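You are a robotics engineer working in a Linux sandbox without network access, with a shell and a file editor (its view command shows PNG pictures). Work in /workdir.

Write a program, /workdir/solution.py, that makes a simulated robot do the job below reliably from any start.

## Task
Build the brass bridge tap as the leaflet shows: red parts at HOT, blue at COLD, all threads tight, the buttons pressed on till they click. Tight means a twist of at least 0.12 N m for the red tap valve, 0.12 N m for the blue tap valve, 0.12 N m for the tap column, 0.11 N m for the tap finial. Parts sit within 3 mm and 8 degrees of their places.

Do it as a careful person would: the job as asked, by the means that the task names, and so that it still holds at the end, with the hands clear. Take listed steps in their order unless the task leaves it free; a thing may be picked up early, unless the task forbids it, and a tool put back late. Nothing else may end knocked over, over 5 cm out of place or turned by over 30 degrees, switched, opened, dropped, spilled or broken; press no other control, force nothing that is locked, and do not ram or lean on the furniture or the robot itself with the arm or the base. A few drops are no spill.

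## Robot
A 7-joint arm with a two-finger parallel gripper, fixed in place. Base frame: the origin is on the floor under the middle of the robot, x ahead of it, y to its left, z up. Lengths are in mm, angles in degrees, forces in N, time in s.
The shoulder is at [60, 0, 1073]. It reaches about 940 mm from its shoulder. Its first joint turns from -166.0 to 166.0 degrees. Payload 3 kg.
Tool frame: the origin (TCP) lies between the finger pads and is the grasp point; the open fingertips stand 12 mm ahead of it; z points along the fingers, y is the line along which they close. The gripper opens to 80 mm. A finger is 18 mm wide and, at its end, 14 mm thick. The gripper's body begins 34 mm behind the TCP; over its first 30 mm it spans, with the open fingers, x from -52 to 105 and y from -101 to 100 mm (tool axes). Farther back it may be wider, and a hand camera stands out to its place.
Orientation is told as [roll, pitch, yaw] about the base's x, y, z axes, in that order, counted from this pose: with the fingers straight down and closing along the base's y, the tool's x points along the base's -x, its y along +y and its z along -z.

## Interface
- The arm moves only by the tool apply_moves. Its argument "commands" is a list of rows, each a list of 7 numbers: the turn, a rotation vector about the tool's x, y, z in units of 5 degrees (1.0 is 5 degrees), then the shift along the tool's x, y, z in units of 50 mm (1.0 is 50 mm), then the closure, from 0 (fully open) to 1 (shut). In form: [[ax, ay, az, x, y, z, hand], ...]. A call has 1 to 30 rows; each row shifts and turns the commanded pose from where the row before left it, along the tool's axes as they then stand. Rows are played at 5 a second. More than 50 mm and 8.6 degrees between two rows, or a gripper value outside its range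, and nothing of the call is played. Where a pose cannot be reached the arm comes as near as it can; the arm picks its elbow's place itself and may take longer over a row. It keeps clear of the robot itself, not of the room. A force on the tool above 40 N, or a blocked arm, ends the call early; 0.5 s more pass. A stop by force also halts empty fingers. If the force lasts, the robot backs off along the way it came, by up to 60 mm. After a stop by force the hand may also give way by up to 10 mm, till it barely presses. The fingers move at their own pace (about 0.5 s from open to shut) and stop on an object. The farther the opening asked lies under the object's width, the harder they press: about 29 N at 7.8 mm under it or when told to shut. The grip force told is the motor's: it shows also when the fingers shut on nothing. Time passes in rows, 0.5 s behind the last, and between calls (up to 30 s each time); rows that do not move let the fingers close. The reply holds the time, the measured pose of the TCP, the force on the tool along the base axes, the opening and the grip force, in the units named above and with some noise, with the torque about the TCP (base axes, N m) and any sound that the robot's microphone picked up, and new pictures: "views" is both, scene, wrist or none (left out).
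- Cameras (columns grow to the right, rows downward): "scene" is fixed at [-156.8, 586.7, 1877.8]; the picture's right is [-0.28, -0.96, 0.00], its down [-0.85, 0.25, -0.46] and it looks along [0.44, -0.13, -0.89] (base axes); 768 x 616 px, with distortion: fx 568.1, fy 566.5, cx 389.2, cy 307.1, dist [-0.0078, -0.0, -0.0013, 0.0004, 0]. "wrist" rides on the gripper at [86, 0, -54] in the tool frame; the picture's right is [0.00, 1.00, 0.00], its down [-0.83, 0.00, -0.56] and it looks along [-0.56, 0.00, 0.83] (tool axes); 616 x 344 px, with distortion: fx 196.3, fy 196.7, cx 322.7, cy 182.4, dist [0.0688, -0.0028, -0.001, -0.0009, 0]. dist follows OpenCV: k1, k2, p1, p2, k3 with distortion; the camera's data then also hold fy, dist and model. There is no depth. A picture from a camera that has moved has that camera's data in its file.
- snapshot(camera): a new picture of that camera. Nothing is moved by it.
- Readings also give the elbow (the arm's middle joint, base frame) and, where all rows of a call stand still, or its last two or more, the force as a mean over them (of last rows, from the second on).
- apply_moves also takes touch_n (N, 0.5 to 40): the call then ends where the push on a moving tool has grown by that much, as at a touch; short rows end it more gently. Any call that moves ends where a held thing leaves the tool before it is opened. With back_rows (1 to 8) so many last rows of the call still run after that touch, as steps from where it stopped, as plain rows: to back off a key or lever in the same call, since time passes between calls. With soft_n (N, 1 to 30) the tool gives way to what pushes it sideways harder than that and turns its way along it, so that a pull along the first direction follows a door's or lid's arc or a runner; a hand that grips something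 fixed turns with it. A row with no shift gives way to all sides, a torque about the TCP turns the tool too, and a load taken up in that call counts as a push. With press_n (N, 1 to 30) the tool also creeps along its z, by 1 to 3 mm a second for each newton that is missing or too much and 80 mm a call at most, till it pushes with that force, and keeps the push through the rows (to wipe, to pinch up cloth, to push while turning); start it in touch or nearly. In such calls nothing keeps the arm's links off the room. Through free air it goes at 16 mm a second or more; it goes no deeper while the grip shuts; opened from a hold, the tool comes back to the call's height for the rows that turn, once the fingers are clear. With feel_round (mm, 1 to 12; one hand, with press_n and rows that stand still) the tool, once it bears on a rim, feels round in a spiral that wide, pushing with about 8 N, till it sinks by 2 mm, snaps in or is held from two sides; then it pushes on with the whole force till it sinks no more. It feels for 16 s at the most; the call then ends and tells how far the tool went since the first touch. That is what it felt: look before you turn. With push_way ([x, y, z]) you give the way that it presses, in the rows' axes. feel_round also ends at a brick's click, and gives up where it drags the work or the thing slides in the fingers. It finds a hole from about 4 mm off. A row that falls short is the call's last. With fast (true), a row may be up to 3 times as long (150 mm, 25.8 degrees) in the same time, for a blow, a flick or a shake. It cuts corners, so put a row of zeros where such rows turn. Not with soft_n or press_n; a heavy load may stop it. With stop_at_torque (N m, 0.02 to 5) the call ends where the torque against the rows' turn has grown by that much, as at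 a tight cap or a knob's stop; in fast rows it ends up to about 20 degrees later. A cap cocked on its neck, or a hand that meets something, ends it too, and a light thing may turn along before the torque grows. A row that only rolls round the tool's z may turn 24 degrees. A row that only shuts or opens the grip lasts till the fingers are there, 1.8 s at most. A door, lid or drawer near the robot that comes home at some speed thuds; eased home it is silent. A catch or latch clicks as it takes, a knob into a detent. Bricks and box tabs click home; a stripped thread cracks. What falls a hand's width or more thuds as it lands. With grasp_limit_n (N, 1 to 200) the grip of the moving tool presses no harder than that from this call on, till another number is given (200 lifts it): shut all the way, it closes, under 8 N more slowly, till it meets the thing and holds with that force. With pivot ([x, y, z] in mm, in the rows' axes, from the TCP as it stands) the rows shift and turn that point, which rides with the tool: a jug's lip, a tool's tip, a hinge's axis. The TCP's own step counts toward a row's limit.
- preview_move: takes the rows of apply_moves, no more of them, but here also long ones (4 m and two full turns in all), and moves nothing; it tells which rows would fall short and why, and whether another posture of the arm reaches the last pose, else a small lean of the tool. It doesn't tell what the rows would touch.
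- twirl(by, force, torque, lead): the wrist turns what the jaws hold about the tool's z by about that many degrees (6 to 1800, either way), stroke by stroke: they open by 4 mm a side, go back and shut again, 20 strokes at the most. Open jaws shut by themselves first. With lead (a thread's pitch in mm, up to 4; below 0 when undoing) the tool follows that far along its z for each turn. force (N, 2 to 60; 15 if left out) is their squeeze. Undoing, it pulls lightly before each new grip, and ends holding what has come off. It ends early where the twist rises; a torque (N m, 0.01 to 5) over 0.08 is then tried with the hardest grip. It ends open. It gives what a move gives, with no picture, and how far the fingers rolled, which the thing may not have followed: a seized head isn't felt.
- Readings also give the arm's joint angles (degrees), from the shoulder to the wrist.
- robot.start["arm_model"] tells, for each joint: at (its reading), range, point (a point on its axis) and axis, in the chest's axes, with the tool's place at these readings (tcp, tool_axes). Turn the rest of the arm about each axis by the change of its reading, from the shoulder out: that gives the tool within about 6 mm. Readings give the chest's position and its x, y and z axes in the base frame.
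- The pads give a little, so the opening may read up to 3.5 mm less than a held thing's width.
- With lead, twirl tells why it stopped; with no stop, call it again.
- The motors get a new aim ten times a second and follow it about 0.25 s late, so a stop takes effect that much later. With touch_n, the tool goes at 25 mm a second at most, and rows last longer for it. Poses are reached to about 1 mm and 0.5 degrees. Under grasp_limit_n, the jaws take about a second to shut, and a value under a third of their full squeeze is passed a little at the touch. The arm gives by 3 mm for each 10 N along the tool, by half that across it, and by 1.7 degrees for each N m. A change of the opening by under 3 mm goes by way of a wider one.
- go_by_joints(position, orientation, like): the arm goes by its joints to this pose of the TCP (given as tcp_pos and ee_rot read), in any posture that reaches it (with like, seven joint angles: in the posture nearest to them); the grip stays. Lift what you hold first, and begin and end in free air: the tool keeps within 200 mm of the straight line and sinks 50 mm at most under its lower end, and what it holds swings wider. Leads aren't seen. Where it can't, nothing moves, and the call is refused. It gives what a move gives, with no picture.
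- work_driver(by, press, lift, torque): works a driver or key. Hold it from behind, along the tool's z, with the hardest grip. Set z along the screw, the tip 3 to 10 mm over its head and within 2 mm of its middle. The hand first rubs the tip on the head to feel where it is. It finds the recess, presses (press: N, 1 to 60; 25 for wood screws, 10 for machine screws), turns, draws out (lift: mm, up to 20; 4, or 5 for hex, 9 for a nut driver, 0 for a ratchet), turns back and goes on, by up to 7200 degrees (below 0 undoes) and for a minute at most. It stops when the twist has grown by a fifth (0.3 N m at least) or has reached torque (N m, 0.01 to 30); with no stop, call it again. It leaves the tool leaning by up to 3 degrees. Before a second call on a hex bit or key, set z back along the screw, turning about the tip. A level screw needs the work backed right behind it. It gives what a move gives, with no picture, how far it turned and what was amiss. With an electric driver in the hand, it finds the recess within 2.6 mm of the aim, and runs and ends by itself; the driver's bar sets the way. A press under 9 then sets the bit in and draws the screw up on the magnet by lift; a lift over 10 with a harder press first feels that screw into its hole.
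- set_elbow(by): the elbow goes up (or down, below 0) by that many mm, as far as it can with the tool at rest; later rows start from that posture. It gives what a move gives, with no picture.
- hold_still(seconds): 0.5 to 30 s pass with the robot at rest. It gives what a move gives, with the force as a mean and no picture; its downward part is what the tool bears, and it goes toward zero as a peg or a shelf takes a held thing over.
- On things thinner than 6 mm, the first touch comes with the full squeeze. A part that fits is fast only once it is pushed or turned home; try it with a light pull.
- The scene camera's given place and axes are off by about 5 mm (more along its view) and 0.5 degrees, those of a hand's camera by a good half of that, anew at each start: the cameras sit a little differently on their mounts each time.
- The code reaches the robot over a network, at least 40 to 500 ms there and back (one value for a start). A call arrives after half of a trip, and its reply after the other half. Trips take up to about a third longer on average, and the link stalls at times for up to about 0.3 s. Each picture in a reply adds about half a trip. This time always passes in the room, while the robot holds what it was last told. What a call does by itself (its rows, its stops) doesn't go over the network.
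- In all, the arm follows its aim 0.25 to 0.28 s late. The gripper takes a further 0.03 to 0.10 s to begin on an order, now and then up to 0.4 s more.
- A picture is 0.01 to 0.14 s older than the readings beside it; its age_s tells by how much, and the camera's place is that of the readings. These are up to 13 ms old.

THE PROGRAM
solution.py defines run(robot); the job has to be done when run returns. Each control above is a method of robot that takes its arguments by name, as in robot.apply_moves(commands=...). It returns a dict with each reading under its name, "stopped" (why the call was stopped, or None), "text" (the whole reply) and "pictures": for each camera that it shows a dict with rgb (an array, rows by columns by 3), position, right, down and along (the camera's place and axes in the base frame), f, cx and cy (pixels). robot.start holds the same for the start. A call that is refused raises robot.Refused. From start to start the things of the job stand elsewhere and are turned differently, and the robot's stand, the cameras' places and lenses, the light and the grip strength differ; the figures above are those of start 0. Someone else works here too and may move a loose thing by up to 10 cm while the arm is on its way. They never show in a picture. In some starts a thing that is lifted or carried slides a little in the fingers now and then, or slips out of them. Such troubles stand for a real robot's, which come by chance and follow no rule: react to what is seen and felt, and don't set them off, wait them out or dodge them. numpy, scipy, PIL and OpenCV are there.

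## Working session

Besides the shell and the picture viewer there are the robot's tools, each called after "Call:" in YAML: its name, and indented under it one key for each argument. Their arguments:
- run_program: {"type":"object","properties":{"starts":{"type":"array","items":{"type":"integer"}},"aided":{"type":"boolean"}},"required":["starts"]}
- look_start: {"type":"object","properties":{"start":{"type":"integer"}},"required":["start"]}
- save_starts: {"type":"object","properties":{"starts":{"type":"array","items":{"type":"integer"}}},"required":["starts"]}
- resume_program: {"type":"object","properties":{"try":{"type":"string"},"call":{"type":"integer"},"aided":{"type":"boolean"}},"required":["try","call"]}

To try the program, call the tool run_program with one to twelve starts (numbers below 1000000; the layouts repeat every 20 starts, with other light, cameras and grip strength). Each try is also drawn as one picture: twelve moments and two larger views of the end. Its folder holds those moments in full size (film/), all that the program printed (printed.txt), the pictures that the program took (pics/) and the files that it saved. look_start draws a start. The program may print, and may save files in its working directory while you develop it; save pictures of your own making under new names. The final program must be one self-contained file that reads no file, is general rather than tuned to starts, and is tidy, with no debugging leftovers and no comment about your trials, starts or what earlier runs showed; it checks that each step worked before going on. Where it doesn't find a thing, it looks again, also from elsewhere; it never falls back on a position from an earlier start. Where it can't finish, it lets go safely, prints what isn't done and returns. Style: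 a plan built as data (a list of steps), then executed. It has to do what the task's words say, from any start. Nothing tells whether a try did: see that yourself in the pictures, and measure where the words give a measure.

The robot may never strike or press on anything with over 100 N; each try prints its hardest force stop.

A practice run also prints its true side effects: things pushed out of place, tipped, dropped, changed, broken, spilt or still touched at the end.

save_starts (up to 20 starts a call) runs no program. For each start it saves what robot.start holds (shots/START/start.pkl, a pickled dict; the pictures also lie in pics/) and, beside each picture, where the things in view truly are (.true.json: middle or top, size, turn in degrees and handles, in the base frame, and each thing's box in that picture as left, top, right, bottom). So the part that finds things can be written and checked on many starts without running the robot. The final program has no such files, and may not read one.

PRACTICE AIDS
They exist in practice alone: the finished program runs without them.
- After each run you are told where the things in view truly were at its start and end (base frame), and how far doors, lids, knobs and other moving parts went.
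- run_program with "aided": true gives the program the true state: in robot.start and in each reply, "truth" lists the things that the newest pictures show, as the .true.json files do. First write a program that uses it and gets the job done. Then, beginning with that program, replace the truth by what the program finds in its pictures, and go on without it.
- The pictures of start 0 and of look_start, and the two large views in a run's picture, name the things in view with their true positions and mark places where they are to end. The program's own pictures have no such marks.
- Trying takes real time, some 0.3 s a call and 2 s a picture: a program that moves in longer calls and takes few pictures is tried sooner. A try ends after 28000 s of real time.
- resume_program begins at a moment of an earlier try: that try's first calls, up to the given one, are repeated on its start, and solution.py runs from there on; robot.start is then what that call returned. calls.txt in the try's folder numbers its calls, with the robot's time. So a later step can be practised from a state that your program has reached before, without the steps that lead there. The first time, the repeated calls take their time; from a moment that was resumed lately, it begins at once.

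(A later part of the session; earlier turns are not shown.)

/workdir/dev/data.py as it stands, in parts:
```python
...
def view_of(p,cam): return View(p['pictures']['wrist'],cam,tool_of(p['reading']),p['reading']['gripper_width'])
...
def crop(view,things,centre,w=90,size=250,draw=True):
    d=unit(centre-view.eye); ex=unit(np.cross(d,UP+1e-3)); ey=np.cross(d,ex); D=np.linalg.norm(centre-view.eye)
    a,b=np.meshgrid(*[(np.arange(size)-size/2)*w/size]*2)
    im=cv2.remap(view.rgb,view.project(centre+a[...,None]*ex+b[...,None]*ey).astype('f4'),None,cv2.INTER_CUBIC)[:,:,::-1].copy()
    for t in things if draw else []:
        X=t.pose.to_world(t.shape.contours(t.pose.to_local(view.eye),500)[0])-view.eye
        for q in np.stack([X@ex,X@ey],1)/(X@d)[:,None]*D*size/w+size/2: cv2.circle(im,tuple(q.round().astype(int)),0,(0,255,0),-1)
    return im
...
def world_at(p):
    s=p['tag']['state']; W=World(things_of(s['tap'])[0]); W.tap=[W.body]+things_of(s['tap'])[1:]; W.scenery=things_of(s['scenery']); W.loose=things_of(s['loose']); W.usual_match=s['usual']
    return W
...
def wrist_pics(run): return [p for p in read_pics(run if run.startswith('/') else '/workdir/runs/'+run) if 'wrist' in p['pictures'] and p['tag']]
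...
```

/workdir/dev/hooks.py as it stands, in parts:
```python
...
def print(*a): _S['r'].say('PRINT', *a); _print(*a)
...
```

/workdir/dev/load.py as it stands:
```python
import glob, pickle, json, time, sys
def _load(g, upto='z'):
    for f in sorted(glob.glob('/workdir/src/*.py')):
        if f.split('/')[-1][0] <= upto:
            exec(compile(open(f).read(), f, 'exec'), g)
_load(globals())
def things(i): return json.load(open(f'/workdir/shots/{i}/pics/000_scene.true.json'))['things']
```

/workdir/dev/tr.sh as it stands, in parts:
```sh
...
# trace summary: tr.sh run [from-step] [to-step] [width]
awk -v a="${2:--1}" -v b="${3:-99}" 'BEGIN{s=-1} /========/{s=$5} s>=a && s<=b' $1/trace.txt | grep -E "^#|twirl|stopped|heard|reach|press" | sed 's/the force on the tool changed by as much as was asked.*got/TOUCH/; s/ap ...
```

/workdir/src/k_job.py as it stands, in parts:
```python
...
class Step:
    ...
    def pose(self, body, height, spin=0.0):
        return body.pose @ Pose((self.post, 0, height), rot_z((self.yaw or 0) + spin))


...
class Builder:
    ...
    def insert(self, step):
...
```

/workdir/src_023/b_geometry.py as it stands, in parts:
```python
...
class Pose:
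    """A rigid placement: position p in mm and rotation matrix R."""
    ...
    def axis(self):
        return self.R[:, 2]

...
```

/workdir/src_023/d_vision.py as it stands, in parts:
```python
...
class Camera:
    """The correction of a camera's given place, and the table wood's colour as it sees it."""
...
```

Call:
run_program:
  starts: [20,21,22,23,24,25,26,27]
  aided: true

```text
start 20: the program ran to its end; ended at 500 s after 259 calls; force stops 0; side effects: bt shroud0 is still touched; picture: runs/024_start20/film.png
truly, at the start (base frame, mm): bridge tap body middle [494.0, 590.0, 949.0], turned -28.0 degrees; valve seat middle [435.0, 472.0, 910.0], turned -123.0 degrees; valve cover middle [404.0, 411.0, 917.0], turned -165.0 degrees; cross handle middle [589.0, 235.0, 924.0], turned -13.0 degrees; valve seat middle [186.0, 654.0, 928.0], turned 85.0 degrees; valve cover middle [426.0, 338.0, 917.0], turned 180.0 degrees; cross handle middle [694.0, 124.0, 912.0], turned -112.0 degrees; spout seal middle [501.0, 329.0, 920.0], turned -23.0 degrees; swan spout middle [661.0, 364.0, 948.0], turned 45.0 degrees; spout seal middle [598.0, 355.0, 920.0], turned -83.0 degrees; red tap valve middle [351.0, 477.0, 933.0], turned 7.0 degrees; red tap button middle [318.0, 669.0, 930.0], turned -117.0 degrees; blue tap valve middle [71.0, 733.0, 933.0], turned -81.0 degrees; blue tap button middle [245.0, 556.0, 912.0], turned -4.0 degrees; tap column middle [404.0, 778.0, 968.0], turned -138.0 degrees; tap finial middle [260.0, 841.0, 921.0], turned -107.0 degrees
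truly, at the end (base frame, mm): bridge tap body middle [494.0, 590.0, 949.0], turned -28.0 degrees; valve seat middle [435.0, 472.0, 910.0], turned -123.0 degrees; valve cover middle [230.0, 424.0, 1226.0], turned -157.0 degrees; cross handle middle [589.0, 235.0, 924.0], turned -13.0 degrees; valve seat middle [187.0, 654.0, 928.0], turned 85.0 degrees; valve cover middle [440.0, 350.0, 917.0], turned 180.0 degrees; cross handle middle [694.0, 124.0, 912.0], turned -112.0 degrees; spout seal middle [501.0, 329.0, 920.0], turned -23.0 degrees; swan spout middle [661.0, 364.0, 948.0], turned 45.0 degrees; spout seal middle [598.0, 355.0, 920.0], turned -83.0 degrees; red tap valve middle [310.0, 496.0, 933.0], turned 10.0 degrees; red tap button middle [317.0, 676.0, 930.0], turned -107.0 degrees; blue tap valve middle [66.0, 738.0, 933.0], turned -77.0 degrees; blue tap button middle [245.0, 556.0, 912.0], turned -4.0 degrees; tap column middle [400.0, 784.0, 968.0], turned -134.0 degrees; tap finial middle [473.0, 422.0, 921.0], turned -127.0 degrees
finial ok P90/w25>24 g
red valve not laid: no place
seat not laid: no leaning grasp
cover FAILED P90/w35>34 gX (fingers closed to 14 mm ) LOST gX (fingers met something on) LOST gX (fingers met something on) gX (fingers met something on)
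red button not laid: the fingers closed to 26 mm on the red button
column not laid: the fingers closed to 25 mm on the column
blue valve not laid: the fingers closed to 34 mm on the blue valve
blue button not laid: no leaning grasp
Not done: (practice)

start 21: the program ran to its end; ended at 1039 s after 574 calls; force stops 0; side effects: none; picture: runs/024_start21/film.png
truly, at the start (base frame, mm): bridge tap body middle [233.0, 545.0, 949.0], turned -45.0 degrees; valve seat middle [50.0, 479.0, 910.0], turned -176.0 degrees; valve cover middle [188.0, 441.0, 917.0], turned 126.0 degrees; cross handle middle [390.0, 170.0, 919.0], turned 95.0 degrees; valve seat middle [116.0, 518.0, 910.0], turned 2.0 degrees; valve cover middle [406.0, 504.0, 917.0], turned 180.0 degrees; cross handle middle [547.0, 227.0, 912.0], turned -5.0 degrees; spout seal middle [211.0, 349.0, 908.0], turned -131.0 degrees; swan spout middle [316.0, 327.0, 944.0], turned 42.0 degrees; spout seal middle [351.0, 377.0, 920.0], turned -93.0 degrees; red tap valve middle [72.0, 542.0, 933.0], turned 65.0 degrees; red tap button middle [3.0, 689.0, 930.0], turned 44.0 degrees; blue tap valve middle [106.0, 768.0, 933.0], turned 160.0 degrees; blue tap button middle [-92.0, 764.0, 912.0], turned -60.0 degrees; tap column middle [17.0, 845.0, 968.0], turned -66.0 degrees; tap finial middle [97.0, 449.0, 921.0], turned -86.0 degrees
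truly, at the end (base frame, mm): bridge tap body middle [233.0, 545.0, 949.0], turned -45.0 degrees; valve seat middle [50.0, 479.0, 910.0], turned -176.0 degrees; valve cover middle [124.0, 450.0, 917.0], turned 6.0 degrees; cross handle middle [390.0, 170.0, 919.0], turned 95.0 degrees; valve seat middle [141.0, 657.0, 910.0], turned 176.0 degrees; valve cover middle [409.0, 507.0, 917.0], turned -178.0 degrees; cross handle middle [547.0, 227.0, 912.0], turned -5.0 degrees; spout seal middle [211.0, 349.0, 908.0], turned -131.0 degrees; swan spout middle [20.0, 660.0, 947.0], turned 10.0 degrees; spout seal middle [352.0, 377.0, 920.0], turned -93.0 degrees; red tap valve middle [440.0, 329.0, 945.0], turned 169.0 degrees; red tap button middle [483.0, 465.0, 912.0], turned -35.0 degrees; blue tap valve middle [364.0, 301.0, 945.0], turned -51.0 degrees; blue tap button middle [499.0, 286.0, 924.0], turned 92.0 degrees; tap column middle [320.0, 602.0, 968.0], turned 174.0 degrees; tap finial middle [530.0, 420.0, 921.0], turned 91.0 degrees
finial ok g g
red valve ok P2/w58>57 g g
seat FAILED (e is no way to grasp the) (e is no way to grasp the) (e is no way to grasp the) (e is no way to grasp the)
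cover ok g g
red button ok P65/w23X (fingers closed to 0 mm o) g P64/w23X (fingers closed to 0 mm o) P91/w21>20 g
column ok g g g
blue valve ok g g g
blue button ok gX (fingers closed to 0 mm o) P32/w21>15 g g
Not done: (practice)

start 22: the program ran to its end; ended at 656 s after 329 calls; force stops 0; side effects: bt shroud0 is still touched; picture: runs/024_start22/film.png
truly, at the start (base frame, mm): bridge tap body middle [298.0, 523.0, 949.0], turned -41.0 degrees; valve seat middle [223.0, 779.0, 910.0], turned -58.0 degrees; valve cover middle [387.0, 265.0, 929.0], turned -83.0 degrees; cross handle middle [477.0, 233.0, 924.0], turned -30.0 degrees; valve seat middle [142.0, 838.0, 910.0], turned 97.0 degrees; valve cover middle [518.0, 487.0, 917.0], turned 10.0 degrees; cross handle middle [557.0, 80.0, 912.0], turned 164.0 degrees; spout seal middle [432.0, 307.0, 920.0], turned -133.0 degrees; swan spout middle [551.0, 331.0, 948.0], turned 48.0 degrees; spout seal middle [675.0, 264.0, 916.0], turned -114.0 degrees; red tap valve middle [183.0, 456.0, 933.0], turned -125.0 degrees; red tap button middle [121.0, 723.0, 930.0], turned -29.0 degrees; blue tap valve middle [315.0, 333.0, 933.0], turned 179.0 degrees; blue tap button middle [72.0, 591.0, 930.0], turned -83.0 degrees; tap column middle [-14.0, 753.0, 968.0], turned 77.0 degrees; tap finial middle [343.0, 663.0, 921.0], turned 139.0 degrees
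truly, at the end (base frame, mm): bridge tap body middle [298.0, 523.0, 949.0], turned -41.0 degrees; valve seat middle [96.0, 654.0, 928.0], turned -82.0 degrees; valve cover middle [69.0, 613.0, 1240.0], turned 33.0 degrees; cross handle middle [477.0, 233.0, 924.0], turned -30.0 degrees; valve seat middle [142.0, 838.0, 910.0], turned 97.0 degrees; valve cover middle [506.0, 500.0, 917.0], turned 14.0 degrees; cross handle middle [557.0, 80.0, 912.0], turned 164.0 degrees; spout seal middle [432.0, 307.0, 920.0], turned -133.0 degrees; swan spout middle [551.0, 330.0, 948.0], turned 48.0 degrees; red tap valve middle [638.0, 398.0, 933.0], turned 110.0 degrees; red tap button middle [120.0, 726.0, 930.0], turned -31.0 degrees; blue tap valve middle [315.0, 338.0, 933.0], turned 179.0 degrees; blue tap button middle [73.0, 588.0, 930.0], turned -83.0 degrees; tap column middle [-14.0, 757.0, 968.0], turned 74.0 degrees; tap finial middle [343.0, 663.0, 921.0], turned 139.0 degrees; parts block middle [92.0, 665.0, 913.0], turned -43.0 degrees
finial not laid: no leaning grasp
red valve ok P175/w58>58 g g
seat not laid: no place
cover FAILED P90/w35>35 g gX (fingers closed to 16 mm ) LOST gX (fingers closed to 44 mm ) LOST gX (fingers closed to 44 mm ) LOST gX (fingers closed to 45 mm )
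red button not laid: the fingers met something on the way to the red button
column not laid: the fingers closed to 25 mm on the column
blue valve not laid: the fingers closed to 34 mm on the blue valve
blue button not laid: the fingers met something on the way to the blue button
Not done: (practice)

start 23: the program ran to its end; ended at 717 s after 411 calls; force stops 0; side effects: none; picture: runs/024_start23/film.png
truly, at the start (base frame, mm): bridge tap body middle [580.0, 116.0, 949.0], turned 172.0 degrees; valve seat middle [598.0, 278.0, 928.0], turned -171.0 degrees; valve cover middle [650.0, -18.0, 917.0], turned -117.0 degrees; cross handle middle [462.0, -394.0, 912.0], turned 12.0 degrees; valve seat middle [655.0, 332.0, 910.0], turned -174.0 degrees; valve cover middle [660.0, -346.0, 924.0], turned -119.0 degrees; cross handle middle [580.0, -120.0, 924.0], turned 104.0 degrees; spout seal middle [512.0, -123.0, 920.0], turned -135.0 degrees; swan spout middle [420.0, -76.0, 929.0], turned 179.0 degrees; spout seal middle [773.0, -232.0, 908.0], turned 0.0 degrees; red tap valve middle [517.0, 441.0, 933.0], turned -72.0 degrees; red tap button middle [583.0, 226.0, 912.0], turned 65.0 degrees; blue tap valve middle [419.0, 257.0, 933.0], turned 19.0 degrees; blue tap button middle [543.0, 289.0, 930.0], turned -123.0 degrees; tap column middle [620.0, 472.0, 968.0], turned 51.0 degrees; tap finial middle [679.0, 232.0, 921.0], turned 85.0 degrees
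truly, at the end (base frame, mm): bridge tap body middle [580.0, 116.0, 949.0], turned 172.0 degrees; valve seat middle [578.0, -39.0, 910.0], turned 38.0 degrees; valve cover middle [680.0, -41.0, 917.0], turned 65.0 degrees; cross handle middle [462.0, -394.0, 912.0], turned 12.0 degrees; valve seat middle [655.0, 332.0, 910.0], turned -174.0 degrees; valve cover middle [660.0, -346.0, 924.0], turned -119.0 degrees; cross handle middle [580.0, -120.0, 924.0], turned 104.0 degrees; spout seal middle [512.0, -123.0, 920.0], turned -135.0 degrees; swan spout middle [420.0, -76.0, 929.0], turned 179.0 degrees; spout seal middle [773.0, -232.0, 908.0], turned 0.0 degrees; red tap valve middle [557.0, -263.0, 945.0], turned -109.0 degrees; red tap button middle [583.0, 226.0, 912.0], turned 65.0 degrees; blue tap valve middle [619.0, 440.0, 933.0], turned -129.0 degrees; blue tap button middle [511.0, 321.0, 930.0], turned 36.0 degrees; tap column middle [710.0, -158.0, 968.0], turned 41.0 degrees; tap finial middle [679.0, 232.0, 921.0], turned 85.0 degrees
finial not laid: no leaning grasp
red valve ok g g
seat ok g g
cover ok g g g
red button not laid: no leaning grasp
column ok g g
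blue valve ok g g
blue button ok g g g
Not done: (practice)

start 24: the program ran to its end; ended at 646 s after 250 calls; force stops 0; side effects: none; picture: runs/024_start24/film.png
truly, at the start (base frame, mm): bridge tap body middle [358.0, 534.0, 949.0], turned -53.0 degrees; valve seat middle [217.0, 532.0, 910.0], turned -140.0 degrees; valve cover middle [655.0, 421.0, 917.0], turned -95.0 degrees; cross handle middle [260.0, 451.0, 912.0], turned 47.0 degrees; valve seat middle [339.0, 754.0, 910.0], turned 40.0 degrees; valve cover middle [499.0, 320.0, 929.0], turned -125.0 degrees; cross handle middle [492.0, 221.0, 924.0], turned -2.0 degrees; spout seal middle [693.0, 272.0, 917.0], turned 84.0 degrees; swan spout middle [573.0, 355.0, 948.0], turned 51.0 degrees; spout seal middle [329.0, 358.0, 908.0], turned -90.0 degrees; red tap valve middle [297.0, 789.0, 933.0], turned 81.0 degrees; red tap button middle [131.0, 735.0, 930.0], turned -41.0 degrees; blue tap valve middle [486.0, 613.0, 933.0], turned -44.0 degrees; blue tap button middle [111.0, 654.0, 930.0], turned -175.0 degrees; tap column middle [20.0, 724.0, 968.0], turned -106.0 degrees; tap finial middle [209.0, 486.0, 921.0], turned -41.0 degrees
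truly, at the end (base frame, mm): bridge tap body middle [358.0, 534.0, 949.0], turned -53.0 degrees; valve seat middle [442.0, 290.0, 922.0], turned 166.0 degrees; valve cover middle [655.0, 421.0, 917.0], turned -95.0 degrees; cross handle middle [260.0, 451.0, 912.0], turned 47.0 degrees; valve seat middle [339.0, 754.0, 910.0], turned 40.0 degrees; valve cover middle [499.0, 320.0, 929.0], turned -125.0 degrees; cross handle middle [492.0, 221.0, 924.0], turned -2.0 degrees; spout seal middle [693.0, 271.0, 917.0], turned 85.0 degrees; swan spout middle [573.0, 354.0, 948.0], turned 51.0 degrees; spout seal middle [329.0, 358.0, 908.0], turned -90.0 degrees; red tap valve middle [550.0, 497.0, 933.0], turned 111.0 degrees; red tap button middle [172.0, 693.0, 930.0], turned -48.0 degrees; blue tap valve middle [473.0, 543.0, 933.0], turned 37.0 degrees; blue tap button middle [129.0, 650.0, 930.0], turned 176.0 degrees; tap column middle [216.0, 513.0, 968.0], turned -87.0 degrees; tap finial middle [579.0, 242.0, 933.0], turned 155.0 degrees
finial ok P44/w35>26 g g
red valve ok P64/w26>27 g g
seat not laid: no place
cover not laid: no leaning grasp
red button not laid: no place
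column not laid: no place
blue valve not laid: no place
blue button not laid: no place
Not done: (practice)

start 25: the program ran to its end; ended at 670 s after 407 calls; force stops 0; side effects: none; picture: runs/024_start25/film.png
truly, at the start (base frame, mm): bridge tap body middle [584.0, 184.0, 949.0], turned -39.0 degrees; valve seat middle [239.0, 322.0, 910.0], turned -53.0 degrees; valve cover middle [511.0, -33.0, 917.0], turned -134.0 degrees; cross handle middle [708.0, -18.0, 924.0], turned -126.0 degrees; valve seat middle [412.0, 346.0, 928.0], turned 70.0 degrees; valve cover middle [793.0, -263.0, 917.0], turned 34.0 degrees; cross handle middle [705.0, -228.0, 916.0], turned 56.0 degrees; spout seal middle [392.0, 82.0, 908.0], turned 156.0 degrees; swan spout middle [823.0, 34.0, 929.0], turned 27.0 degrees; spout seal middle [786.0, -171.0, 920.0], turned -124.0 degrees; red tap valve middle [442.0, 121.0, 933.0], turned 125.0 degrees; red tap button middle [450.0, 289.0, 914.0], turned -134.0 degrees; blue tap valve middle [395.0, 496.0, 933.0], turned -169.0 degrees; blue tap button middle [316.0, 298.0, 930.0], turned 78.0 degrees; tap column middle [354.0, 180.0, 968.0], turned -5.0 degrees; tap finial middle [200.0, 351.0, 921.0], turned -114.0 degrees
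truly, at the end (base frame, mm): bridge tap body middle [584.0, 184.0, 949.0], turned -39.0 degrees; valve seat middle [239.0, 322.0, 910.0], turned -53.0 degrees; valve cover middle [728.0, -90.0, 929.0], turned -167.0 degrees; cross handle middle [708.0, -18.0, 924.0], turned -126.0 degrees; valve seat middle [715.0, -151.0, 922.0], turned 32.0 degrees; valve cover middle [590.0, -17.0, 922.0], turned 144.0 degrees; cross handle middle [705.0, -228.0, 916.0], turned 56.0 degrees; spout seal middle [392.0, 82.0, 908.0], turned 156.0 degrees; swan spout middle [823.0, 34.0, 929.0], turned 27.0 degrees; spout seal middle [787.0, -172.0, 920.0], turned -124.0 degrees; red tap valve middle [535.0, 60.0, 933.0], turned 31.0 degrees; red tap button middle [450.0, 289.0, 914.0], turned -134.0 degrees; blue tap valve middle [414.0, 418.0, 933.0], turned 30.0 degrees; blue tap button middle [340.0, 285.0, 930.0], turned -155.0 degrees; tap column middle [414.0, 165.0, 968.0], turned 1.0 degrees; tap finial middle [655.0, -78.0, 933.0], turned -146.0 degrees
finial ok g g g
red valve ok g g
seat ok g g g
cover ok g
red button not laid: no leaning grasp
column not laid: no place
blue valve ok P177/w58>57 (ve ended early: out of r) (ve ended early: out of r) g g
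blue button ok P55/w23>22 g
Not done: (practice)

start 26: the program ran to its end; ended at 636 s after 248 calls; force stops 0; side effects: none; picture: runs/024_start26/film.png
truly, at the start (base frame, mm): bridge tap body middle [414.0, 584.0, 949.0], turned -64.0 degrees; valve seat middle [283.0, 643.0, 910.0], turned 135.0 degrees; valve cover middle [317.0, 384.0, 917.0], turned 96.0 degrees; cross handle middle [363.0, 279.0, 912.0], turned 94.0 degrees; valve seat middle [86.0, 581.0, 910.0], turned -160.0 degrees; valve cover middle [657.0, 394.0, 917.0], turned 30.0 degrees; cross handle middle [542.0, 153.0, 924.0], turned -3.0 degrees; spout seal middle [701.0, 159.0, 908.0], turned -108.0 degrees; swan spout middle [579.0, 350.0, 948.0], turned 47.0 degrees; spout seal middle [513.0, 258.0, 920.0], turned -144.0 degrees; red tap valve middle [340.0, 468.0, 933.0], turned 167.0 degrees; red tap button middle [129.0, 849.0, 912.0], turned -178.0 degrees; blue tap valve middle [268.0, 763.0, 933.0], turned -71.0 degrees; blue tap button middle [100.0, 793.0, 912.0], turned 148.0 degrees; tap column middle [116.0, 539.0, 968.0], turned -167.0 degrees; tap finial middle [270.0, 474.0, 921.0], turned -77.0 degrees
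truly, at the end (base frame, mm): bridge tap body middle [414.0, 584.0, 949.0], turned -64.0 degrees; valve seat middle [283.0, 643.0, 910.0], turned 135.0 degrees; valve cover middle [348.0, 384.0, 917.0], turned 88.0 degrees; cross handle middle [363.0, 279.0, 912.0], turned 94.0 degrees; valve seat middle [259.0, 413.0, 910.0], turned -162.0 degrees; valve cover middle [657.0, 394.0, 917.0], turned 30.0 degrees; cross handle middle [542.0, 153.0, 924.0], turned -3.0 degrees; spout seal middle [701.0, 159.0, 908.0], turned -108.0 degrees; swan spout middle [578.0, 350.0, 948.0], turned 47.0 degrees; spout seal middle [513.0, 258.0, 920.0], turned -144.0 degrees; red tap valve middle [258.0, 565.0, 933.0], turned 151.0 degrees; red tap button middle [154.0, 669.0, 930.0], turned 152.0 degrees; blue tap valve middle [588.0, 488.0, 933.0], turned -109.0 degrees; blue tap button middle [123.0, 638.0, 930.0], turned 136.0 degrees; tap column middle [169.0, 504.0, 968.0], turned -166.0 degrees; tap finial middle [244.0, 475.0, 921.0], turned -51.0 degrees
finial not laid: no place
red valve ok P1/w58>57 g g
seat not laid: no place
cover not laid: no place
red button not laid: no place
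column not laid: no place
blue valve ok P88/w24>24 g
blue button not laid: no place
Not done: (practice)

start 27: the program ran to its end; ended at 594 s after 323 calls; force stops 0; side effects: none; picture: runs/024_start27/film.png
truly, at the start (base frame, mm): bridge tap body middle [617.0, 141.0, 949.0], turned 86.0 degrees; valve seat middle [524.0, 321.0, 928.0], turned -67.0 degrees; valve cover middle [470.0, -330.0, 917.0], turned 108.0 degrees; cross handle middle [491.0, 64.0, 912.0], turned 30.0 degrees; valve seat middle [493.0, 246.0, 910.0], turned -157.0 degrees; valve cover middle [693.0, -170.0, 920.0], turned 159.0 degrees; cross handle middle [550.0, -349.0, 912.0], turned 60.0 degrees; spout seal middle [434.0, -48.0, 908.0], turned 145.0 degrees; swan spout middle [714.0, -87.0, 929.0], turned 1.0 degrees; spout seal middle [634.0, -309.0, 915.0], turned 49.0 degrees; red tap valve middle [608.0, 556.0, 933.0], turned -151.0 degrees; red tap button middle [617.0, 491.0, 912.0], turned 101.0 degrees; blue tap valve middle [506.0, 557.0, 933.0], turned 105.0 degrees; blue tap button middle [570.0, 336.0, 930.0], turned -12.0 degrees; tap column middle [426.0, 450.0, 968.0], turned 173.0 degrees; tap finial middle [564.0, 421.0, 939.0], turned -20.0 degrees
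truly, at the end (base frame, mm): bridge tap body middle [617.0, 141.0, 949.0], turned 86.0 degrees; valve seat middle [524.0, 321.0, 928.0], turned -67.0 degrees; valve cover middle [508.0, 196.0, 917.0], turned -26.0 degrees; cross handle middle [491.0, 64.0, 912.0], turned 30.0 degrees; valve seat middle [461.0, 253.0, 910.0], turned 115.0 degrees; cross handle middle [550.0, -349.0, 912.0], turned 60.0 degrees; spout seal middle [434.0, -48.0, 908.0], turned 145.0 degrees; swan spout middle [714.0, -87.0, 929.0], turned 1.0 degrees; red tap valve middle [523.0, -148.0, 945.0], turned -131.0 degrees; blue tap valve middle [506.0, 557.0, 933.0], turned 105.0 degrees; blue tap button middle [570.0, 336.0, 930.0], turned -12.0 degrees; tap column middle [679.0, 0.0, 919.0], turned -51.0 degrees; tap finial middle [519.0, 384.0, 939.0], turned -12.0 degrees; parts block middle [563.0, 381.0, 913.0], turned -91.0 degrees; leaflet middle [857.0, 127.0, 1037.0], turned -88.0 degrees; parts board middle [555.0, -175.0, 924.0], turned -90.0 degrees
finial not laid: the fingers closed to 0 mm on the finial
red valve ok g g
seat ok g g
cover ok g g g
red button ok g g
column FAILED (ve ended early: out of r) (ve ended early: out of r) (ve ended early: out of r) (ve ended early: out of r)
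blue valve not laid: a move ended early: out of reach
blue button not laid: a move ended early: out of reach
Not done: (practice)
```

```bash
cd /workdir && sec(){ awk -v k="$2" '/========/{on=($3==k)} on' runs/$1/trace.txt | grep -E "^#|stopped|heard|reach" | sed 's/the force on the tool changed by as much as was asked.*got/TOUCH/; s/apply_ comma/n/; s/ cpu=.*$//' | cut -c1-${3:-170}; }; echo 20; sec 024_start20 4 | head -24; echo 22; sec 024_start22 4 | head -26
```

```text
20
# ======== 4 cover at HOT
# < inspect cover c=[402.9,411.8,917.6] tilt=0 m=0.55 err=[-1.1,0.8,0.6] truetilt=0
# > pick cover cost=0.0 open=49 lean=45
# < pick held p=[-9.,0.,13.9] tilt=[0.,-45.,0.] w=34.2
# > unwind [58.7, 25.2, -46.6, 101.4, 21.1, 62.4, -134.4]
# < unwind [52.6, -17.6, 1.1, 112.2, 0.2, 85.5, -45.3]
# < inspect cover c=[678.3,196.7,929.6] tilt=180 m=0.30 err=[-0.7,1.7,0.6] truetilt=180
# > shift cover
# > pick cover cost=82.8 open=49.4438415129154 lean=44
# < pick held p=[-0.5,0.,5.3] tilt=[-0.,-136.,-0.] w=33.8
# > put_down 
# < measure_held held p=[-1.,-0.,4.8] tilt=[-0.,-136.,-0.]
# < put_down cover c=[550.1,285.9,934.3] tilt=84 m=0.50 err=[-1.9,0.9,0.3] truetilt=92
# > unwind [128.9, 78.9, -80.5, 138.8, 107.0, 24.7, -201.7]
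# < unwind [53.9, -17.8, -0.1, 112.3, -0.1, 85.3, -45.0]
# < inspect cover c=[546.7,284.,931.2] tilt=119 m=0.17 err=[-5.3,-1.,-2.8] truetilt=92
# > shift cover
# > pick cover cost=15.5 open=49 lean=36
# SETBACK the fingers closed to 14 mm on the cover
# > look_about [546.7,284.,931.2]
# < oddities [[507.7,173.,918.],
# < look_about ['cover']
# < inspect cover c=[424.8,338.9,917.6] tilt=0 m=0.62 err=[-1.2,0.9,0.6] truetilt=0
# > pick cover cost=0.0 open=49 lean=0
22
# ======== 4 cover at HOT
# < inspect cover c=[386.6,265.4,929.6] tilt=0 m=0.37 err=[-0.4,0.4,0.6] truetilt=0
# > pick cover cost=0.0 open=49 lean=45
# < pick held p=[-11.2,-0.,16.] tilt=[0.,-45.,0.] w=34.1
# > unwind [55.3, 33.0, -54.4, 104.0, 51.2, 99.5, -154.8]
# < unwind [67.8, -17.7, -1.8, 112.2, -0.6, 85.5, -44.5]
# < inspect cover c=[574.7,191.7,929.6] tilt=180 m=0.28 err=[-0.3,0.7,0.6] truetilt=180
# > shift cover
# > pick cover cost=82.8 open=49.38927304690357 lean=44
# < pick held p=[0.1,-0.,5.6] tilt=[-0.,-136.,-0.] w=34.6
# > put_down 
# < measure_held held p=[0.3,-0.,5.9] tilt=[-0.,-136.,-0.]
# < put_down cover c=[532.4,174.8,935.9] tilt=84 m=0.50 err=[26.4,-16.2,6.9] truetilt=180
# > unwind [45.0, 42.3, -47.4, 89.6, 41.7, 114.5, 9.2]
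# < unwind [65.8, -17.6, -0.2, 112.1, 0.0, 85.6, -44.9]
# < inspect cover c=[505.7,191.6,929.6] tilt=180 m=0.27 err=[-0.3,0.6,0.6] truetilt=180
# > shift cover
# > pick cover cost=63.9 open=49 lean=40
# < pick held p=[-0.1,0.,1.1] tilt=[-0.,-140.,-0.] w=34.4
# > put_down 
# < measure_held held p=[-0.7,0.,0.3] tilt=[-0.,-140.,-0.]
# < put_down cover c=[563.1,216.2,933.8] tilt=92 m=0.50 err=[1.1,1.2,-0.2] truetilt=92
# > unwind [151.3, -51.1, -123.2, 86.5, -6.5, 96.8, 50.6]
# < unwind [66.2, -17.7, -0.5, 112.3, -0.2, 85.4, -45.0]
# < inspect cover c=[562.4,214.1,930.5] tilt=108 m=0.13 err=[0.4,-0.9,-3.5] truetilt=92
# > shift cover
```

```bash
cd /workdir && cat > dev/sec.sh <<'EOF'
#!/bin/bash
awk -v k="$2" '/========/{on=($3==k)} on' runs/$1/trace.txt | grep -E "^#|stopped|heard|reach" | sed 's/the force on the tool changed by as much as was asked.*got/TOUCH/; s/apply_ comma/n/; s/ cpu=.*$//; s/ F=.* g=[0-9.]*//' | cut -c1-${3:-170}
EOF
chmod +x dev/sec.sh; dev/sec.sh 024_start27 10 330 | head -22
```

```text
# ======== 10 column at the middle post
# > put_down 
# < measure_held held p=[0.4,0.,14.8] tilt=[0.,0.,0.]
268 n=9 touch=2.5 t=515.6 p=[597.4,-252.1,931.1] r=[0.2,0.2,99.9] stopped in row 9: TOUCH
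# < put_down red button c=[597.5,-252.6,924.3] tilt=0 m=0.50 err=[-0.5,0.4,0.3] truetilt=0
# < inspect column c=[426.2,450.2,967.9] tilt=0 m=0.58 err=[0.2,0.2,-0.1] truetilt=0
# > pick column cost=0.0 open=26.2 lean=45
# < pick held p=[-69.2,0.,75.7] tilt=[0.,-45.,0.] w=12.8
286 n=8 t=552.1 p=[607.4,20.3,1065.1] r=[-30.8,-25.5,63.8] out of reach, approached as far as the arm can: row 6 (row 6: joint 5 at its end (1 is at the shoulder); short by 16.0 mm and 5.0 degrees)
# > unwind [-18.3, 4.9, 15.5, 113.0, -163.7, -24.8, 107.6]
287 n=6 t=553.7 p=[571.8,19.5,1134.9] r=[-31.2,-25.9,63.9] out of reach, approached as far as the arm can: row 3 (row 3: joint 5, 6 at its end (1 is at the shoulder); short by 22.0 mm and 1.0 degrees)
# < unwind [-18.5, -4.3, 14.1, 113.5, -161.8, -33.0, 107.4]
# > unwind [-97.3, -7.9, 94.5, 114.3, -161.2, -25.9, 105.7]
290 n=6 t=557.7 p=[567.9,30.7,1143.9] r=[-36.6,-19.0,66.8] out of reach, approached as far as the arm can: row 3 (row 3: joint 5, 6 at its end (1 is at the shoulder); short by 24.0 mm and 0.0 degrees)
# < unwind [-53.4, -10.2, 50.5, 114.0, -164.2, -32.5, 108.7]
291 n=7 t=558.7 p=[575.9,27.6,1139.6] r=[-35.9,-18.8,66.5] out of reach, approached as far as the arm can: row 1 (row 1: joint 5, 6 at its end (1 is at the shoulder); short by 9.0 mm and 2.0 degrees)
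# > unwind [-61.6, -8.7, 58.6, 112.3, -164.9, -32.9, 109.2]
292 n=4 t=559.6 p=[570.6,27.5,1145.5] r=[-36.7,-18.9,66.8] out of reach, approached as far as the arm can: row 1 (row 1: joint 5, 6 at its end (1 is at the shoulder); short by 12.0 mm and 1.0 degrees)
# < unwind [-54.4, -9.6, 51.3, 113.2, -164.8, -32.7, 109.0]
293 n=7 t=560.6 p=[578.1,24.1,1142.0] r=[-36.2,-19.2,66.7] out of reach, approached as far as the arm can: row 1 (row 1: joint 5, 6 at its end (1 is at the shoulder); short by 9.0 mm and 2.0 degrees)
# SETBACK a move ended early: out of reach
# > unwind [-60.6, -8.1, 57.2, 111.9, -164.9, -32.7, 108.6]
```

```bash
cd /workdir && grep -l "refused" runs/*/trace.txt | head; sed -n 31,70p dev/data.py; cat > tmp/v1.py <<'EOF'
import sys; sys.path.insert(0,'/workdir/dev')
from data import *
rows=[]
for run in ('024_start20','024_start22'):
    P=[p for p in wrist_pics(run) if p['tag']['step']==4]
    ims=[]
    for j,p in enumerate(P):
        T=[t for t in p['truth'] or [] if t['name']=='valve cover' and 60<t['tilt']<120 and t['centre'][2]<940]
        if T and 'inspect' in p['tag']['by']:
            st=p['tag']['state']; cam=Camera(Pose(*st['mount'])); v=view_of(p,cam); last=j; c=np.array(T[0]['centre'])
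            ims.append(v); tt=T[0]
    W=world_at(P[last+1]); t=min(W.loose,key=lambda t:np.linalg.norm(t.centre-c)); print(run,tt,t.pose.axis.round(2),len(ims))
    row=[crop(v,[t],c,70,200,d) for v in ims[-4:] for d in (False,True)][:6]
    row+=[np.zeros_like(row[0])]*(6-len(row))
    rows.append(np.hstack(row)); rows.append(np.hstack([cv2.resize(P[last+k]['pictures']['wrist']['rgb'][:,:,::-1],(600,335)) for k in (1,2)]))
cv2.imwrite('tmp/v.png',np.vstack(rows))
EOF
python tmp/v1.py
```

```text
    return im
KN={k.name:k for k in PARTS+[BODY,LEAFLET,BOARD,BLOCK,PEG]}
def ortho(R): return Rotation.from_matrix(R).as_matrix()
def things_of(ts): return [Thing(KN[a],Pose(b,ortho(c))) for a,b,c in ts]
def world_at(p):
    s=p['tag']['state']; W=World(things_of(s['tap'])[0]); W.tap=[W.body]+things_of(s['tap'])[1:]; W.scenery=things_of(s['scenery']); W.loose=things_of(s['loose']); W.usual_match=s['usual']
    return W
def cam_at(p): s=p['tag']['state']; return Camera(Pose(*s['mount']),s['wood'])
def held_at(p): h=things_of(p['tag']['state']['held']); return h[0] if h else None
def wrist_pics(run): return [p for p in read_pics(run if run.startswith('/') else '/workdir/runs/'+run) if 'wrist' in p['pictures'] and p['tag']]
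def label(im,s): cv2.putText(im,str(s),(2,12),0,0.4,(0,255,255),1); return im
def vs_truth(t,truth):
    c=[u for u in truth if NAMES.get(u['name']) is t.kind]
    if not c: return 999,0,None
    u=min(c,key=lambda u:np.linalg.norm(t.centre-u['centre'])); tt=min(u['tilt'],180-u['tilt']) if t.kind.flips else u['tilt']
    return np.linalg.norm((t.centre-u['centre']-vec(.7,0,.3))*(1,1,0.5)),t.pose.tilt-tt,u
024_start20 {'name': 'valve cover', 'centre': [552.0, 285.0, 934.0], 'size': [36.0, 36.0, 27.0], 'yaw': 90.0, 'tilt': 92, 'foot_top_z': [911.0, 956.0]} [-0.06 -0.87 -0.49] 4
024_start22 {'name': 'valve cover', 'centre': [562.0, 215.0, 934.0], 'size': [36.0, 36.0, 27.0], 'yaw': 65.0, 'tilt': 92, 'foot_top_z': [910.0, 958.0]} [-0.53 -0.79 -0.3 ] 4
```

View /workdir/tmp/v.png

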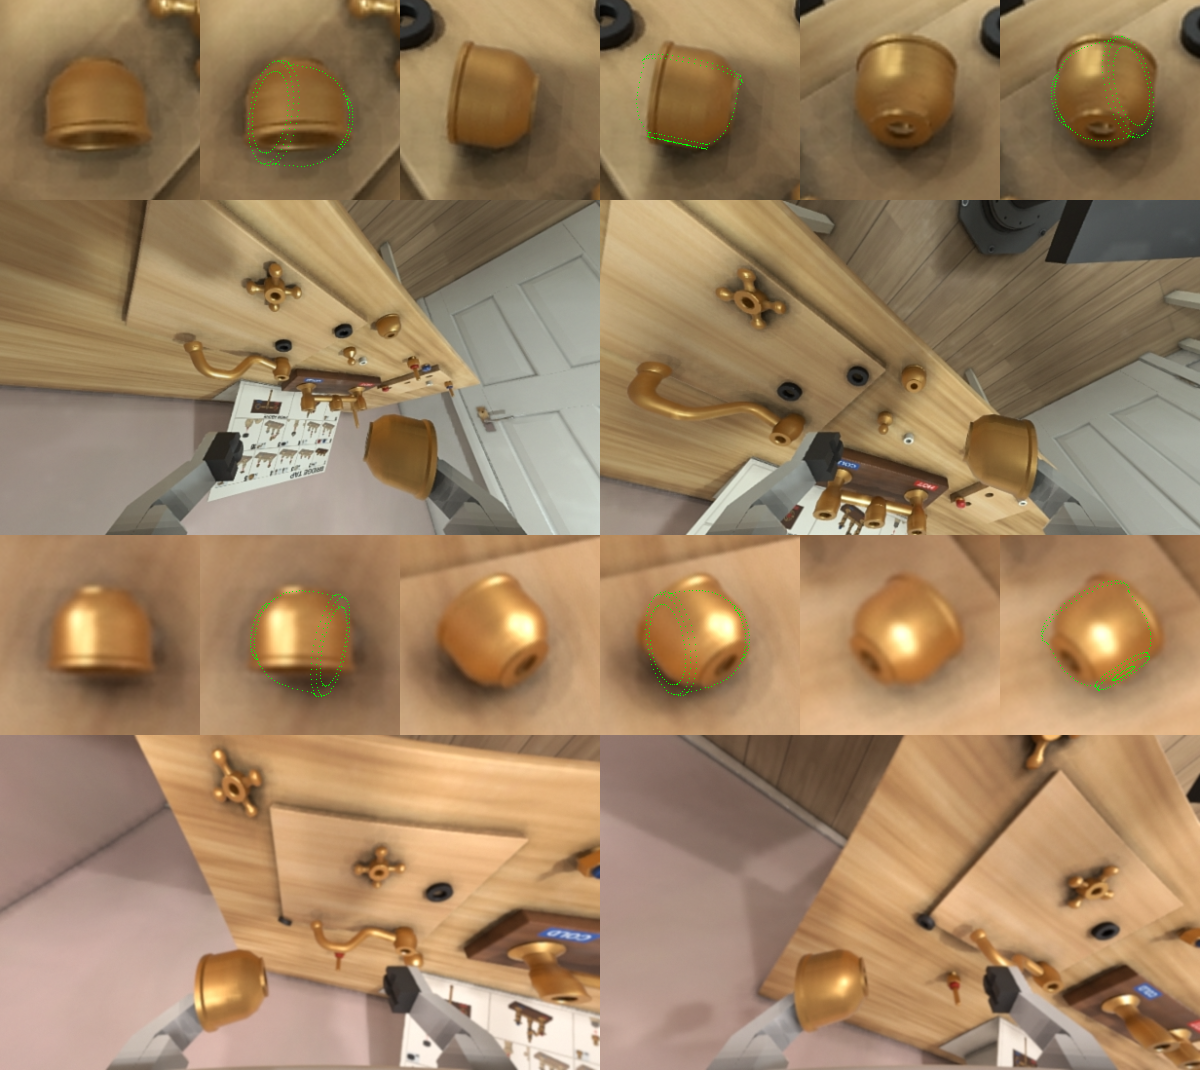

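```bash
cd /workdir && sed -n 1,235p src/e_fit.py
```

```text
# ---------------------------------------------------------------- fitting shapes to pictures

SLIDE = np.eye(6)[:, :2]
SLIDE_AND_SPIN = np.eye(6)[:, [0, 1, 5]]
RISE = np.eye(6)[:, [2]]
RISE_AND_SPIN = np.eye(6)[:, [2, 5]]
UPRIGHT = np.eye(6)[:, [0, 1, 2, 5]]
FREE = np.eye(6)


@dataclass
class Edges:
    """Contour points of a thing in a view, and how many pixels off the picture's edges lie."""
    points: np.ndarray
    normals: np.ndarray
    scale: np.ndarray
    offset: np.ndarray
    strength: np.ndarray
    share_in_view: float

    @property
    def matching(self):
        return self.strength * np.exp(-self.offset ** 2)


def contrast_of(slope):
    """The strength of a change of colour, in which hue counts for more than brightness."""
    grey = slope.mean(-1, keepdims=True)
    return np.sqrt(grey[..., 0] ** 2 + 6 * ((slope - grey) ** 2).sum(-1))


def edge_shares(thing, view, poses):
    """For many poses near a thing's own, the share of its contours that would lie on edges."""
    points, normals, _, _ = thing.shape.contours(thing.pose.to_local(view.eye), 600)
    seen = view.shows(thing.pose.to_world(points))
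    points, normals = points[seen], normals[seen]
    across = unit(view.project_flat(thing.pose.to_world(points + normals))
                  - view.project_flat(thing.pose.to_world(points)))
    picture = np.sqrt(cv2.GaussianBlur(view.undistort(view.rgb.astype(np.float32)), (0, 0), 1.0))
    cells = view.cells(np.array([pose.to_world(points) for pose in poses], np.float32))
    slope = sum(cv2.Sobel(picture, cv2.CV_32F, *order).reshape(-1, 3)[cells] / 8 * across[:, [axis]]
                for axis, order in enumerate(((1, 0), (0, 1))))
    return np.minimum(contrast_of(slope) / 0.35, 1).sum(1) / max(len(points), 1)


def measure_edges(thing, view, reach, others=()):
    shape, pose = thing.shape, thing.pose
    points, normals, materials, outline = shape.contours(pose.to_local(view.eye),
                                                         int(np.clip(shape.radius * 9, 200, 700)))
    points, normals = pose.to_world(points), normals @ pose.R.T
    pixels = view.project(points)
    keep = view.shows(points) & np.all((pixels > reach + 3) & (pixels < view.size - reach - 4), axis=1)
    for other in others:
        if other is not thing:
            keep[keep] = ~other.hides(points[keep] + normals[keep] * 0.5, view.eye)
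    if not keep.any():
        return None
    points, normals, pixels = points[keep], normals[keep], pixels[keep]
    outward = view.project(points + normals) - pixels
    across, scale = unit(outward)[:, None], np.linalg.norm(outward, axis=1)
    steps = np.arange(-reach - 1, reach + 1.01, 0.5)
    line = pixels[:, None] + steps[:, None] * across
    profile = sum(np.sqrt(cv2.remap(view.rgb, (line + side * across[..., ::-1] * (1, -1)).astype(np.float32),
                                    None, cv2.INTER_LINEAR), dtype=np.float32) for side in (-1, 0, 1)) / 3
    contrast = contrast_of(profile[:, 2:] - profile[:, :-2])
    steps = steps[1:-1]
    inner, outer = (view.evidence.ravel()[
        view.cells(points[:, None] + normals[:, None] * ((steps + side) / scale[:, None])[..., None])
        + materials[keep, None] * view.open.size].astype(float) for side in (-2, 2))
    fitting = np.exp(outline[keep, None] * (inner - outer) / 160)
    best = np.clip((contrast * fitting * np.exp(-0.5 * (steps / reach) ** 2)).argmax(1), 1, len(steps) - 2)
    before, peak, after = (contrast[np.arange(len(best)), best + k] for k in (-1, 0, 1))
    offset = steps[best] + 0.5 * np.clip(0.5 * (before - after) / np.minimum(before - 2 * peak + after, -1e-6), -1, 1)
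    strength = np.clip(peak / 0.8, 0, 1) ** 2 * (peak >= before) * (peak >= after)
    return Edges(points, normals, scale, offset, strength, keep.mean())


def fit_edges(things, views, freedoms, reaches=(3, 2, 2, 1.5, 1.5), others=(), camera=None):
    """Moves the things as one, in the ways given, till their contours lie on the pictures' edges.

    With a camera, its mount is corrected along with them. Tells the share of contours that match.
    """
    count = freedoms.shape[1]
    match = 0.0
    for reach in reaches:
        centre = things[0].centre
        rows, offsets, strengths = [], [], []
        for thing, view in itertools.product(things, views):
            edges = measure_edges(thing, view, reach, [*things, *others])
            if edges is None:
                continue
            levers = np.radians(np.cross(edges.points - centre, edges.normals))
            row = np.hstack([edges.normals, levers]) @ freedoms
            if camera is not None:
                levers = np.radians(np.cross(edges.points - view.eye, edges.normals))
                row = np.hstack([row, -edges.normals @ view.pose.R, -levers @ view.pose.R])
            rows.append(row * edges.scale[:, None])
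            offsets.append(edges.offset)
            strengths.append(edges.strength)
        if not rows:
            return 0.0
        rows, offsets, strengths = np.vstack(rows), np.concatenate(offsets), np.concatenate(strengths)
        match = np.mean(strengths * np.exp(-offsets ** 2))
        weighted = rows.T * strengths / (1 + (3 * offsets / reach) ** 2)
        step = np.linalg.solve(weighted @ rows + 0.05 * np.eye(rows.shape[1]), weighted @ offsets)
        motion = freedoms @ step[:count]
        for thing in things:
            thing.pose = thing.pose.turned(turns(motion[3:]), centre).moved(motion[:3])
        if camera is not None:
            camera.mount = camera.mount @ Pose(step[-6:-3], turns(step[-3:]))
    return match


class Witnesses:
    """The views that show a place best, for scoring what may stand there."""

    def __init__(self, views, place, most=5, spread=9.0):
        ring = place + spread * vec((0, 0, 0), (1, 0, 0), (-1, 0, 0), (0, 1, 0), (0, -1, 0))
        weights = np.array([view.shows(ring).mean() / np.linalg.norm(view.eye - place) for view in views])
        order = [i for i in np.argsort(-weights)[:most] if weights[i] > 0]
        self.views = [views[i] for i in order]
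        self.weights = weights[order] / max(weights[order].sum(), 1e-9)
        self.place = place

    def areas(self, shape, positions, rotations):
        """For each pose, the area in mm2 that agrees less that which does not, and all in view."""
        points, materials, shown = shape.patches
        rotations = np.asarray(rotations, np.float32)
        placed = points @ rotations.transpose(0, 2, 1) + np.asarray(positions, np.float32)[:, None]
        net, whole = np.zeros(len(placed)), np.zeros(len(placed))
        for view, weight in zip(self.views, self.weights):
            area = shown[np.argmax((view.eye - self.place) @ rotations @ SIGHT_LINES.T, axis=1)]
            cells = view.cells(placed)
            net += weight / 100 * dot(area, view.evidence.ravel()[cells + materials * view.open.size])
            whole += weight * dot(area, view.open.ravel()[cells])
        return net, whole

    def area(self, thing):
        return self.areas(thing.shape, [thing.pose.p], [thing.pose.R])[0][0]

    def weight(self, thing):
        """A thing's area, discounted by the share of it that does not agree."""
        net, whole = self.areas(thing.shape, [thing.pose.p], [thing.pose.R])
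        return max(net[0], 0) ** 2 / max(whole[0], 40.0)

    def agreement(self, thing, others=()):
        """From -1 to 1, how well a thing has the colours that it should where others do not hide it."""
        points, materials, shown = thing.shape.patches
        points = thing.pose.to_world(points)
        net, whole = 0.0, 0.0
        for view, weight in zip(self.views, self.weights):
            area = weight * shown[np.argmax((view.eye - self.place) @ thing.pose.R @ SIGHT_LINES.T)]
            for other in others:
                area[other.hides(points + 1.5 * unit(view.eye - points), view.eye)] = 0
            cells = view.cells(points)
            net += area @ view.evidence.ravel()[cells + materials * view.open.size] / 100
            whole += area @ view.open.ravel()[cells]
        return net / max(whole, 40.0)

    def clarity(self, thing, others):
        """The share of a thing's contours that show as edges, mainly in the second best view."""
        edges = [measure_edges(thing, view, 1.5, others) for view in self.views]
        shares = sorted([0, 0] + [found.matching.mean() * found.share_in_view for found in edges if found])
        return (shares[-1] + 2 * shares[-2]) / 3

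    def on_wood(self):
        """The share of a ring round the place that shows wood or brass, as the table does."""
        ring = self.place + np.insert(circle(24) * 25, 2, 0, axis=1)
        return sum(weight * np.mean(view.evidence[[WOOD, WALNUT, BRASS]].reshape(3, -1)[:, view.cells(ring)].max(0) > 0)
                   for view, weight in zip(self.views, self.weights))

    def climb(self, shape, pose, floor, spread=1.0, rounds=7, freedoms=FREE):
        """Improves a pose by trying ever closer ones round it; gives its score and the pose."""
        sizes = np.where(freedoms[3:].any(0), min(14, 260 / shape.radius), 3.5) * spread
        noise = np.random.default_rng(0).standard_normal((rounds, 24, len(sizes))) * sizes @ freedoms.T
        centre, R = pose.to_world(shape.centre), pose.R
        for number, draws in enumerate(noise):
            steps = np.vstack([np.zeros(6), draws, -draws]) * 0.78 ** number
            rotations = turns(steps[:, 3:]) @ R
            positions = centre + steps[:, :3] - rotations @ shape.centre
            sunk = floor - positions[:, 2] - (rotations[:, 2] @ shape.patches[0].T).min(1)
            scores = self.areas(shape, positions, rotations)[0] - 15 * np.maximum(sunk - 1, 0)
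            step = steps[np.argsort(-scores)[:6]].mean(0)
            centre, R = centre + step[:3], turns(step[3:]) @ R
        pose = Pose(centre - R @ shape.centre, R)
        return self.areas(shape, [pose.p], [R])[0][0], pose

    def rate(self, kind, options, others=(), by_colour=True):
        """Fits each (pose, freedoms) to the edges; gives the things and their merits."""
        things = [Thing(kind, pose) for pose, _ in options]
        matches = np.array([fit_edges([thing], self.views, freedoms, (2.5, 2, 1.5, 1.5), others)
                            for thing, (_, freedoms) in zip(things, options)])
        areas = np.array([self.area(thing) for thing in things])
        return things, by_colour * areas / max(areas.max(), 100) + 1.5 * matches


def attitudes(kind):
    """Rotations that cover the ways in which a part can stand, lean or lie."""
    if kind is SPOUT:
        tips = [turn(vec(0, 1, 0), 7)] + [turn(vec(1, 0, 0), roll) for roll in (-100, -75, 75, 100)]
        return np.array([rot_z(yaw) @ tip for tip in tips for yaw in range(0, 360, 8)])
    if kind.shape.radius > 30 and not kind.flips:
        tilts, step = (0, 88, 102), 10
    else:
        tilts, step = ((0, 30, 55, 90) if kind.flips else (0, 35, 70, 100, 130, 180)), 30
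    spins = range(0, 90, 18) if kind is HANDLE else (0,)
    return np.array([turn(level(way), tilt) @ rot_z(spin) for tilt in tilts for spin in spins
                     for way in (range(0, 360, step) if tilt % 180 else (0,))])


def guesses(kind, witnesses, floor, count):
    """The best few clearly different poses of a part at the witnesses' place, with their scores."""
    rotations = attitudes(kind)
    positions = witnesses.place - rotations[:, :, 2] * kind.anchor
    clearance = positions[:, 2] + (rotations[:, 2] @ kind.shape.patches[0].T).min(1) - floor
    options = [positions + UP * (support - clearance)[:, None] for support in (0, 12, 22)]
    positions, rotations = np.vstack(options), np.tile(rotations, (3, 1, 1))
    scores = witnesses.areas(kind.shape, positions, rotations)[0]
    chosen = []
    for i in np.argsort(-scores):
        pose = Pose(positions[i], rotations[i])
        differ = (pose.angle_to if kind is SPOUT else lambda other: angle_between(pose.axis, other.axis))
        if all(differ(other) > 50 for _, other in chosen):
            chosen.append((scores[i], pose))
            if len(chosen) == count:
                break
    return chosen


def find_on_post(kind, poses, views, others, spin_matters):
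    """Fits a part from the first and the likeliest of some poses on a post; gives a score and its pose."""
    witnesses = Witnesses(views, poses[0].at(kind.anchor), spread=15)
    if not witnesses.views:
        return 0.0, None
    scores = witnesses.areas(kind.shape, [pose.p for pose in poses], [pose.R for pose in poses])[0]
```

```bash
cd /workdir && grep -h "< inspect" runs/024_*/trace.txt | grep -v "truetilt=[01] " | sed 's/# < inspect //; s/ c=\[[^]]*\]//; s/ cpu.*//; s/truetilt/T/; s/ err=/ /' | sort | paste - - | column -t -s$'\t'
```

```text
bash: column: command not found
```

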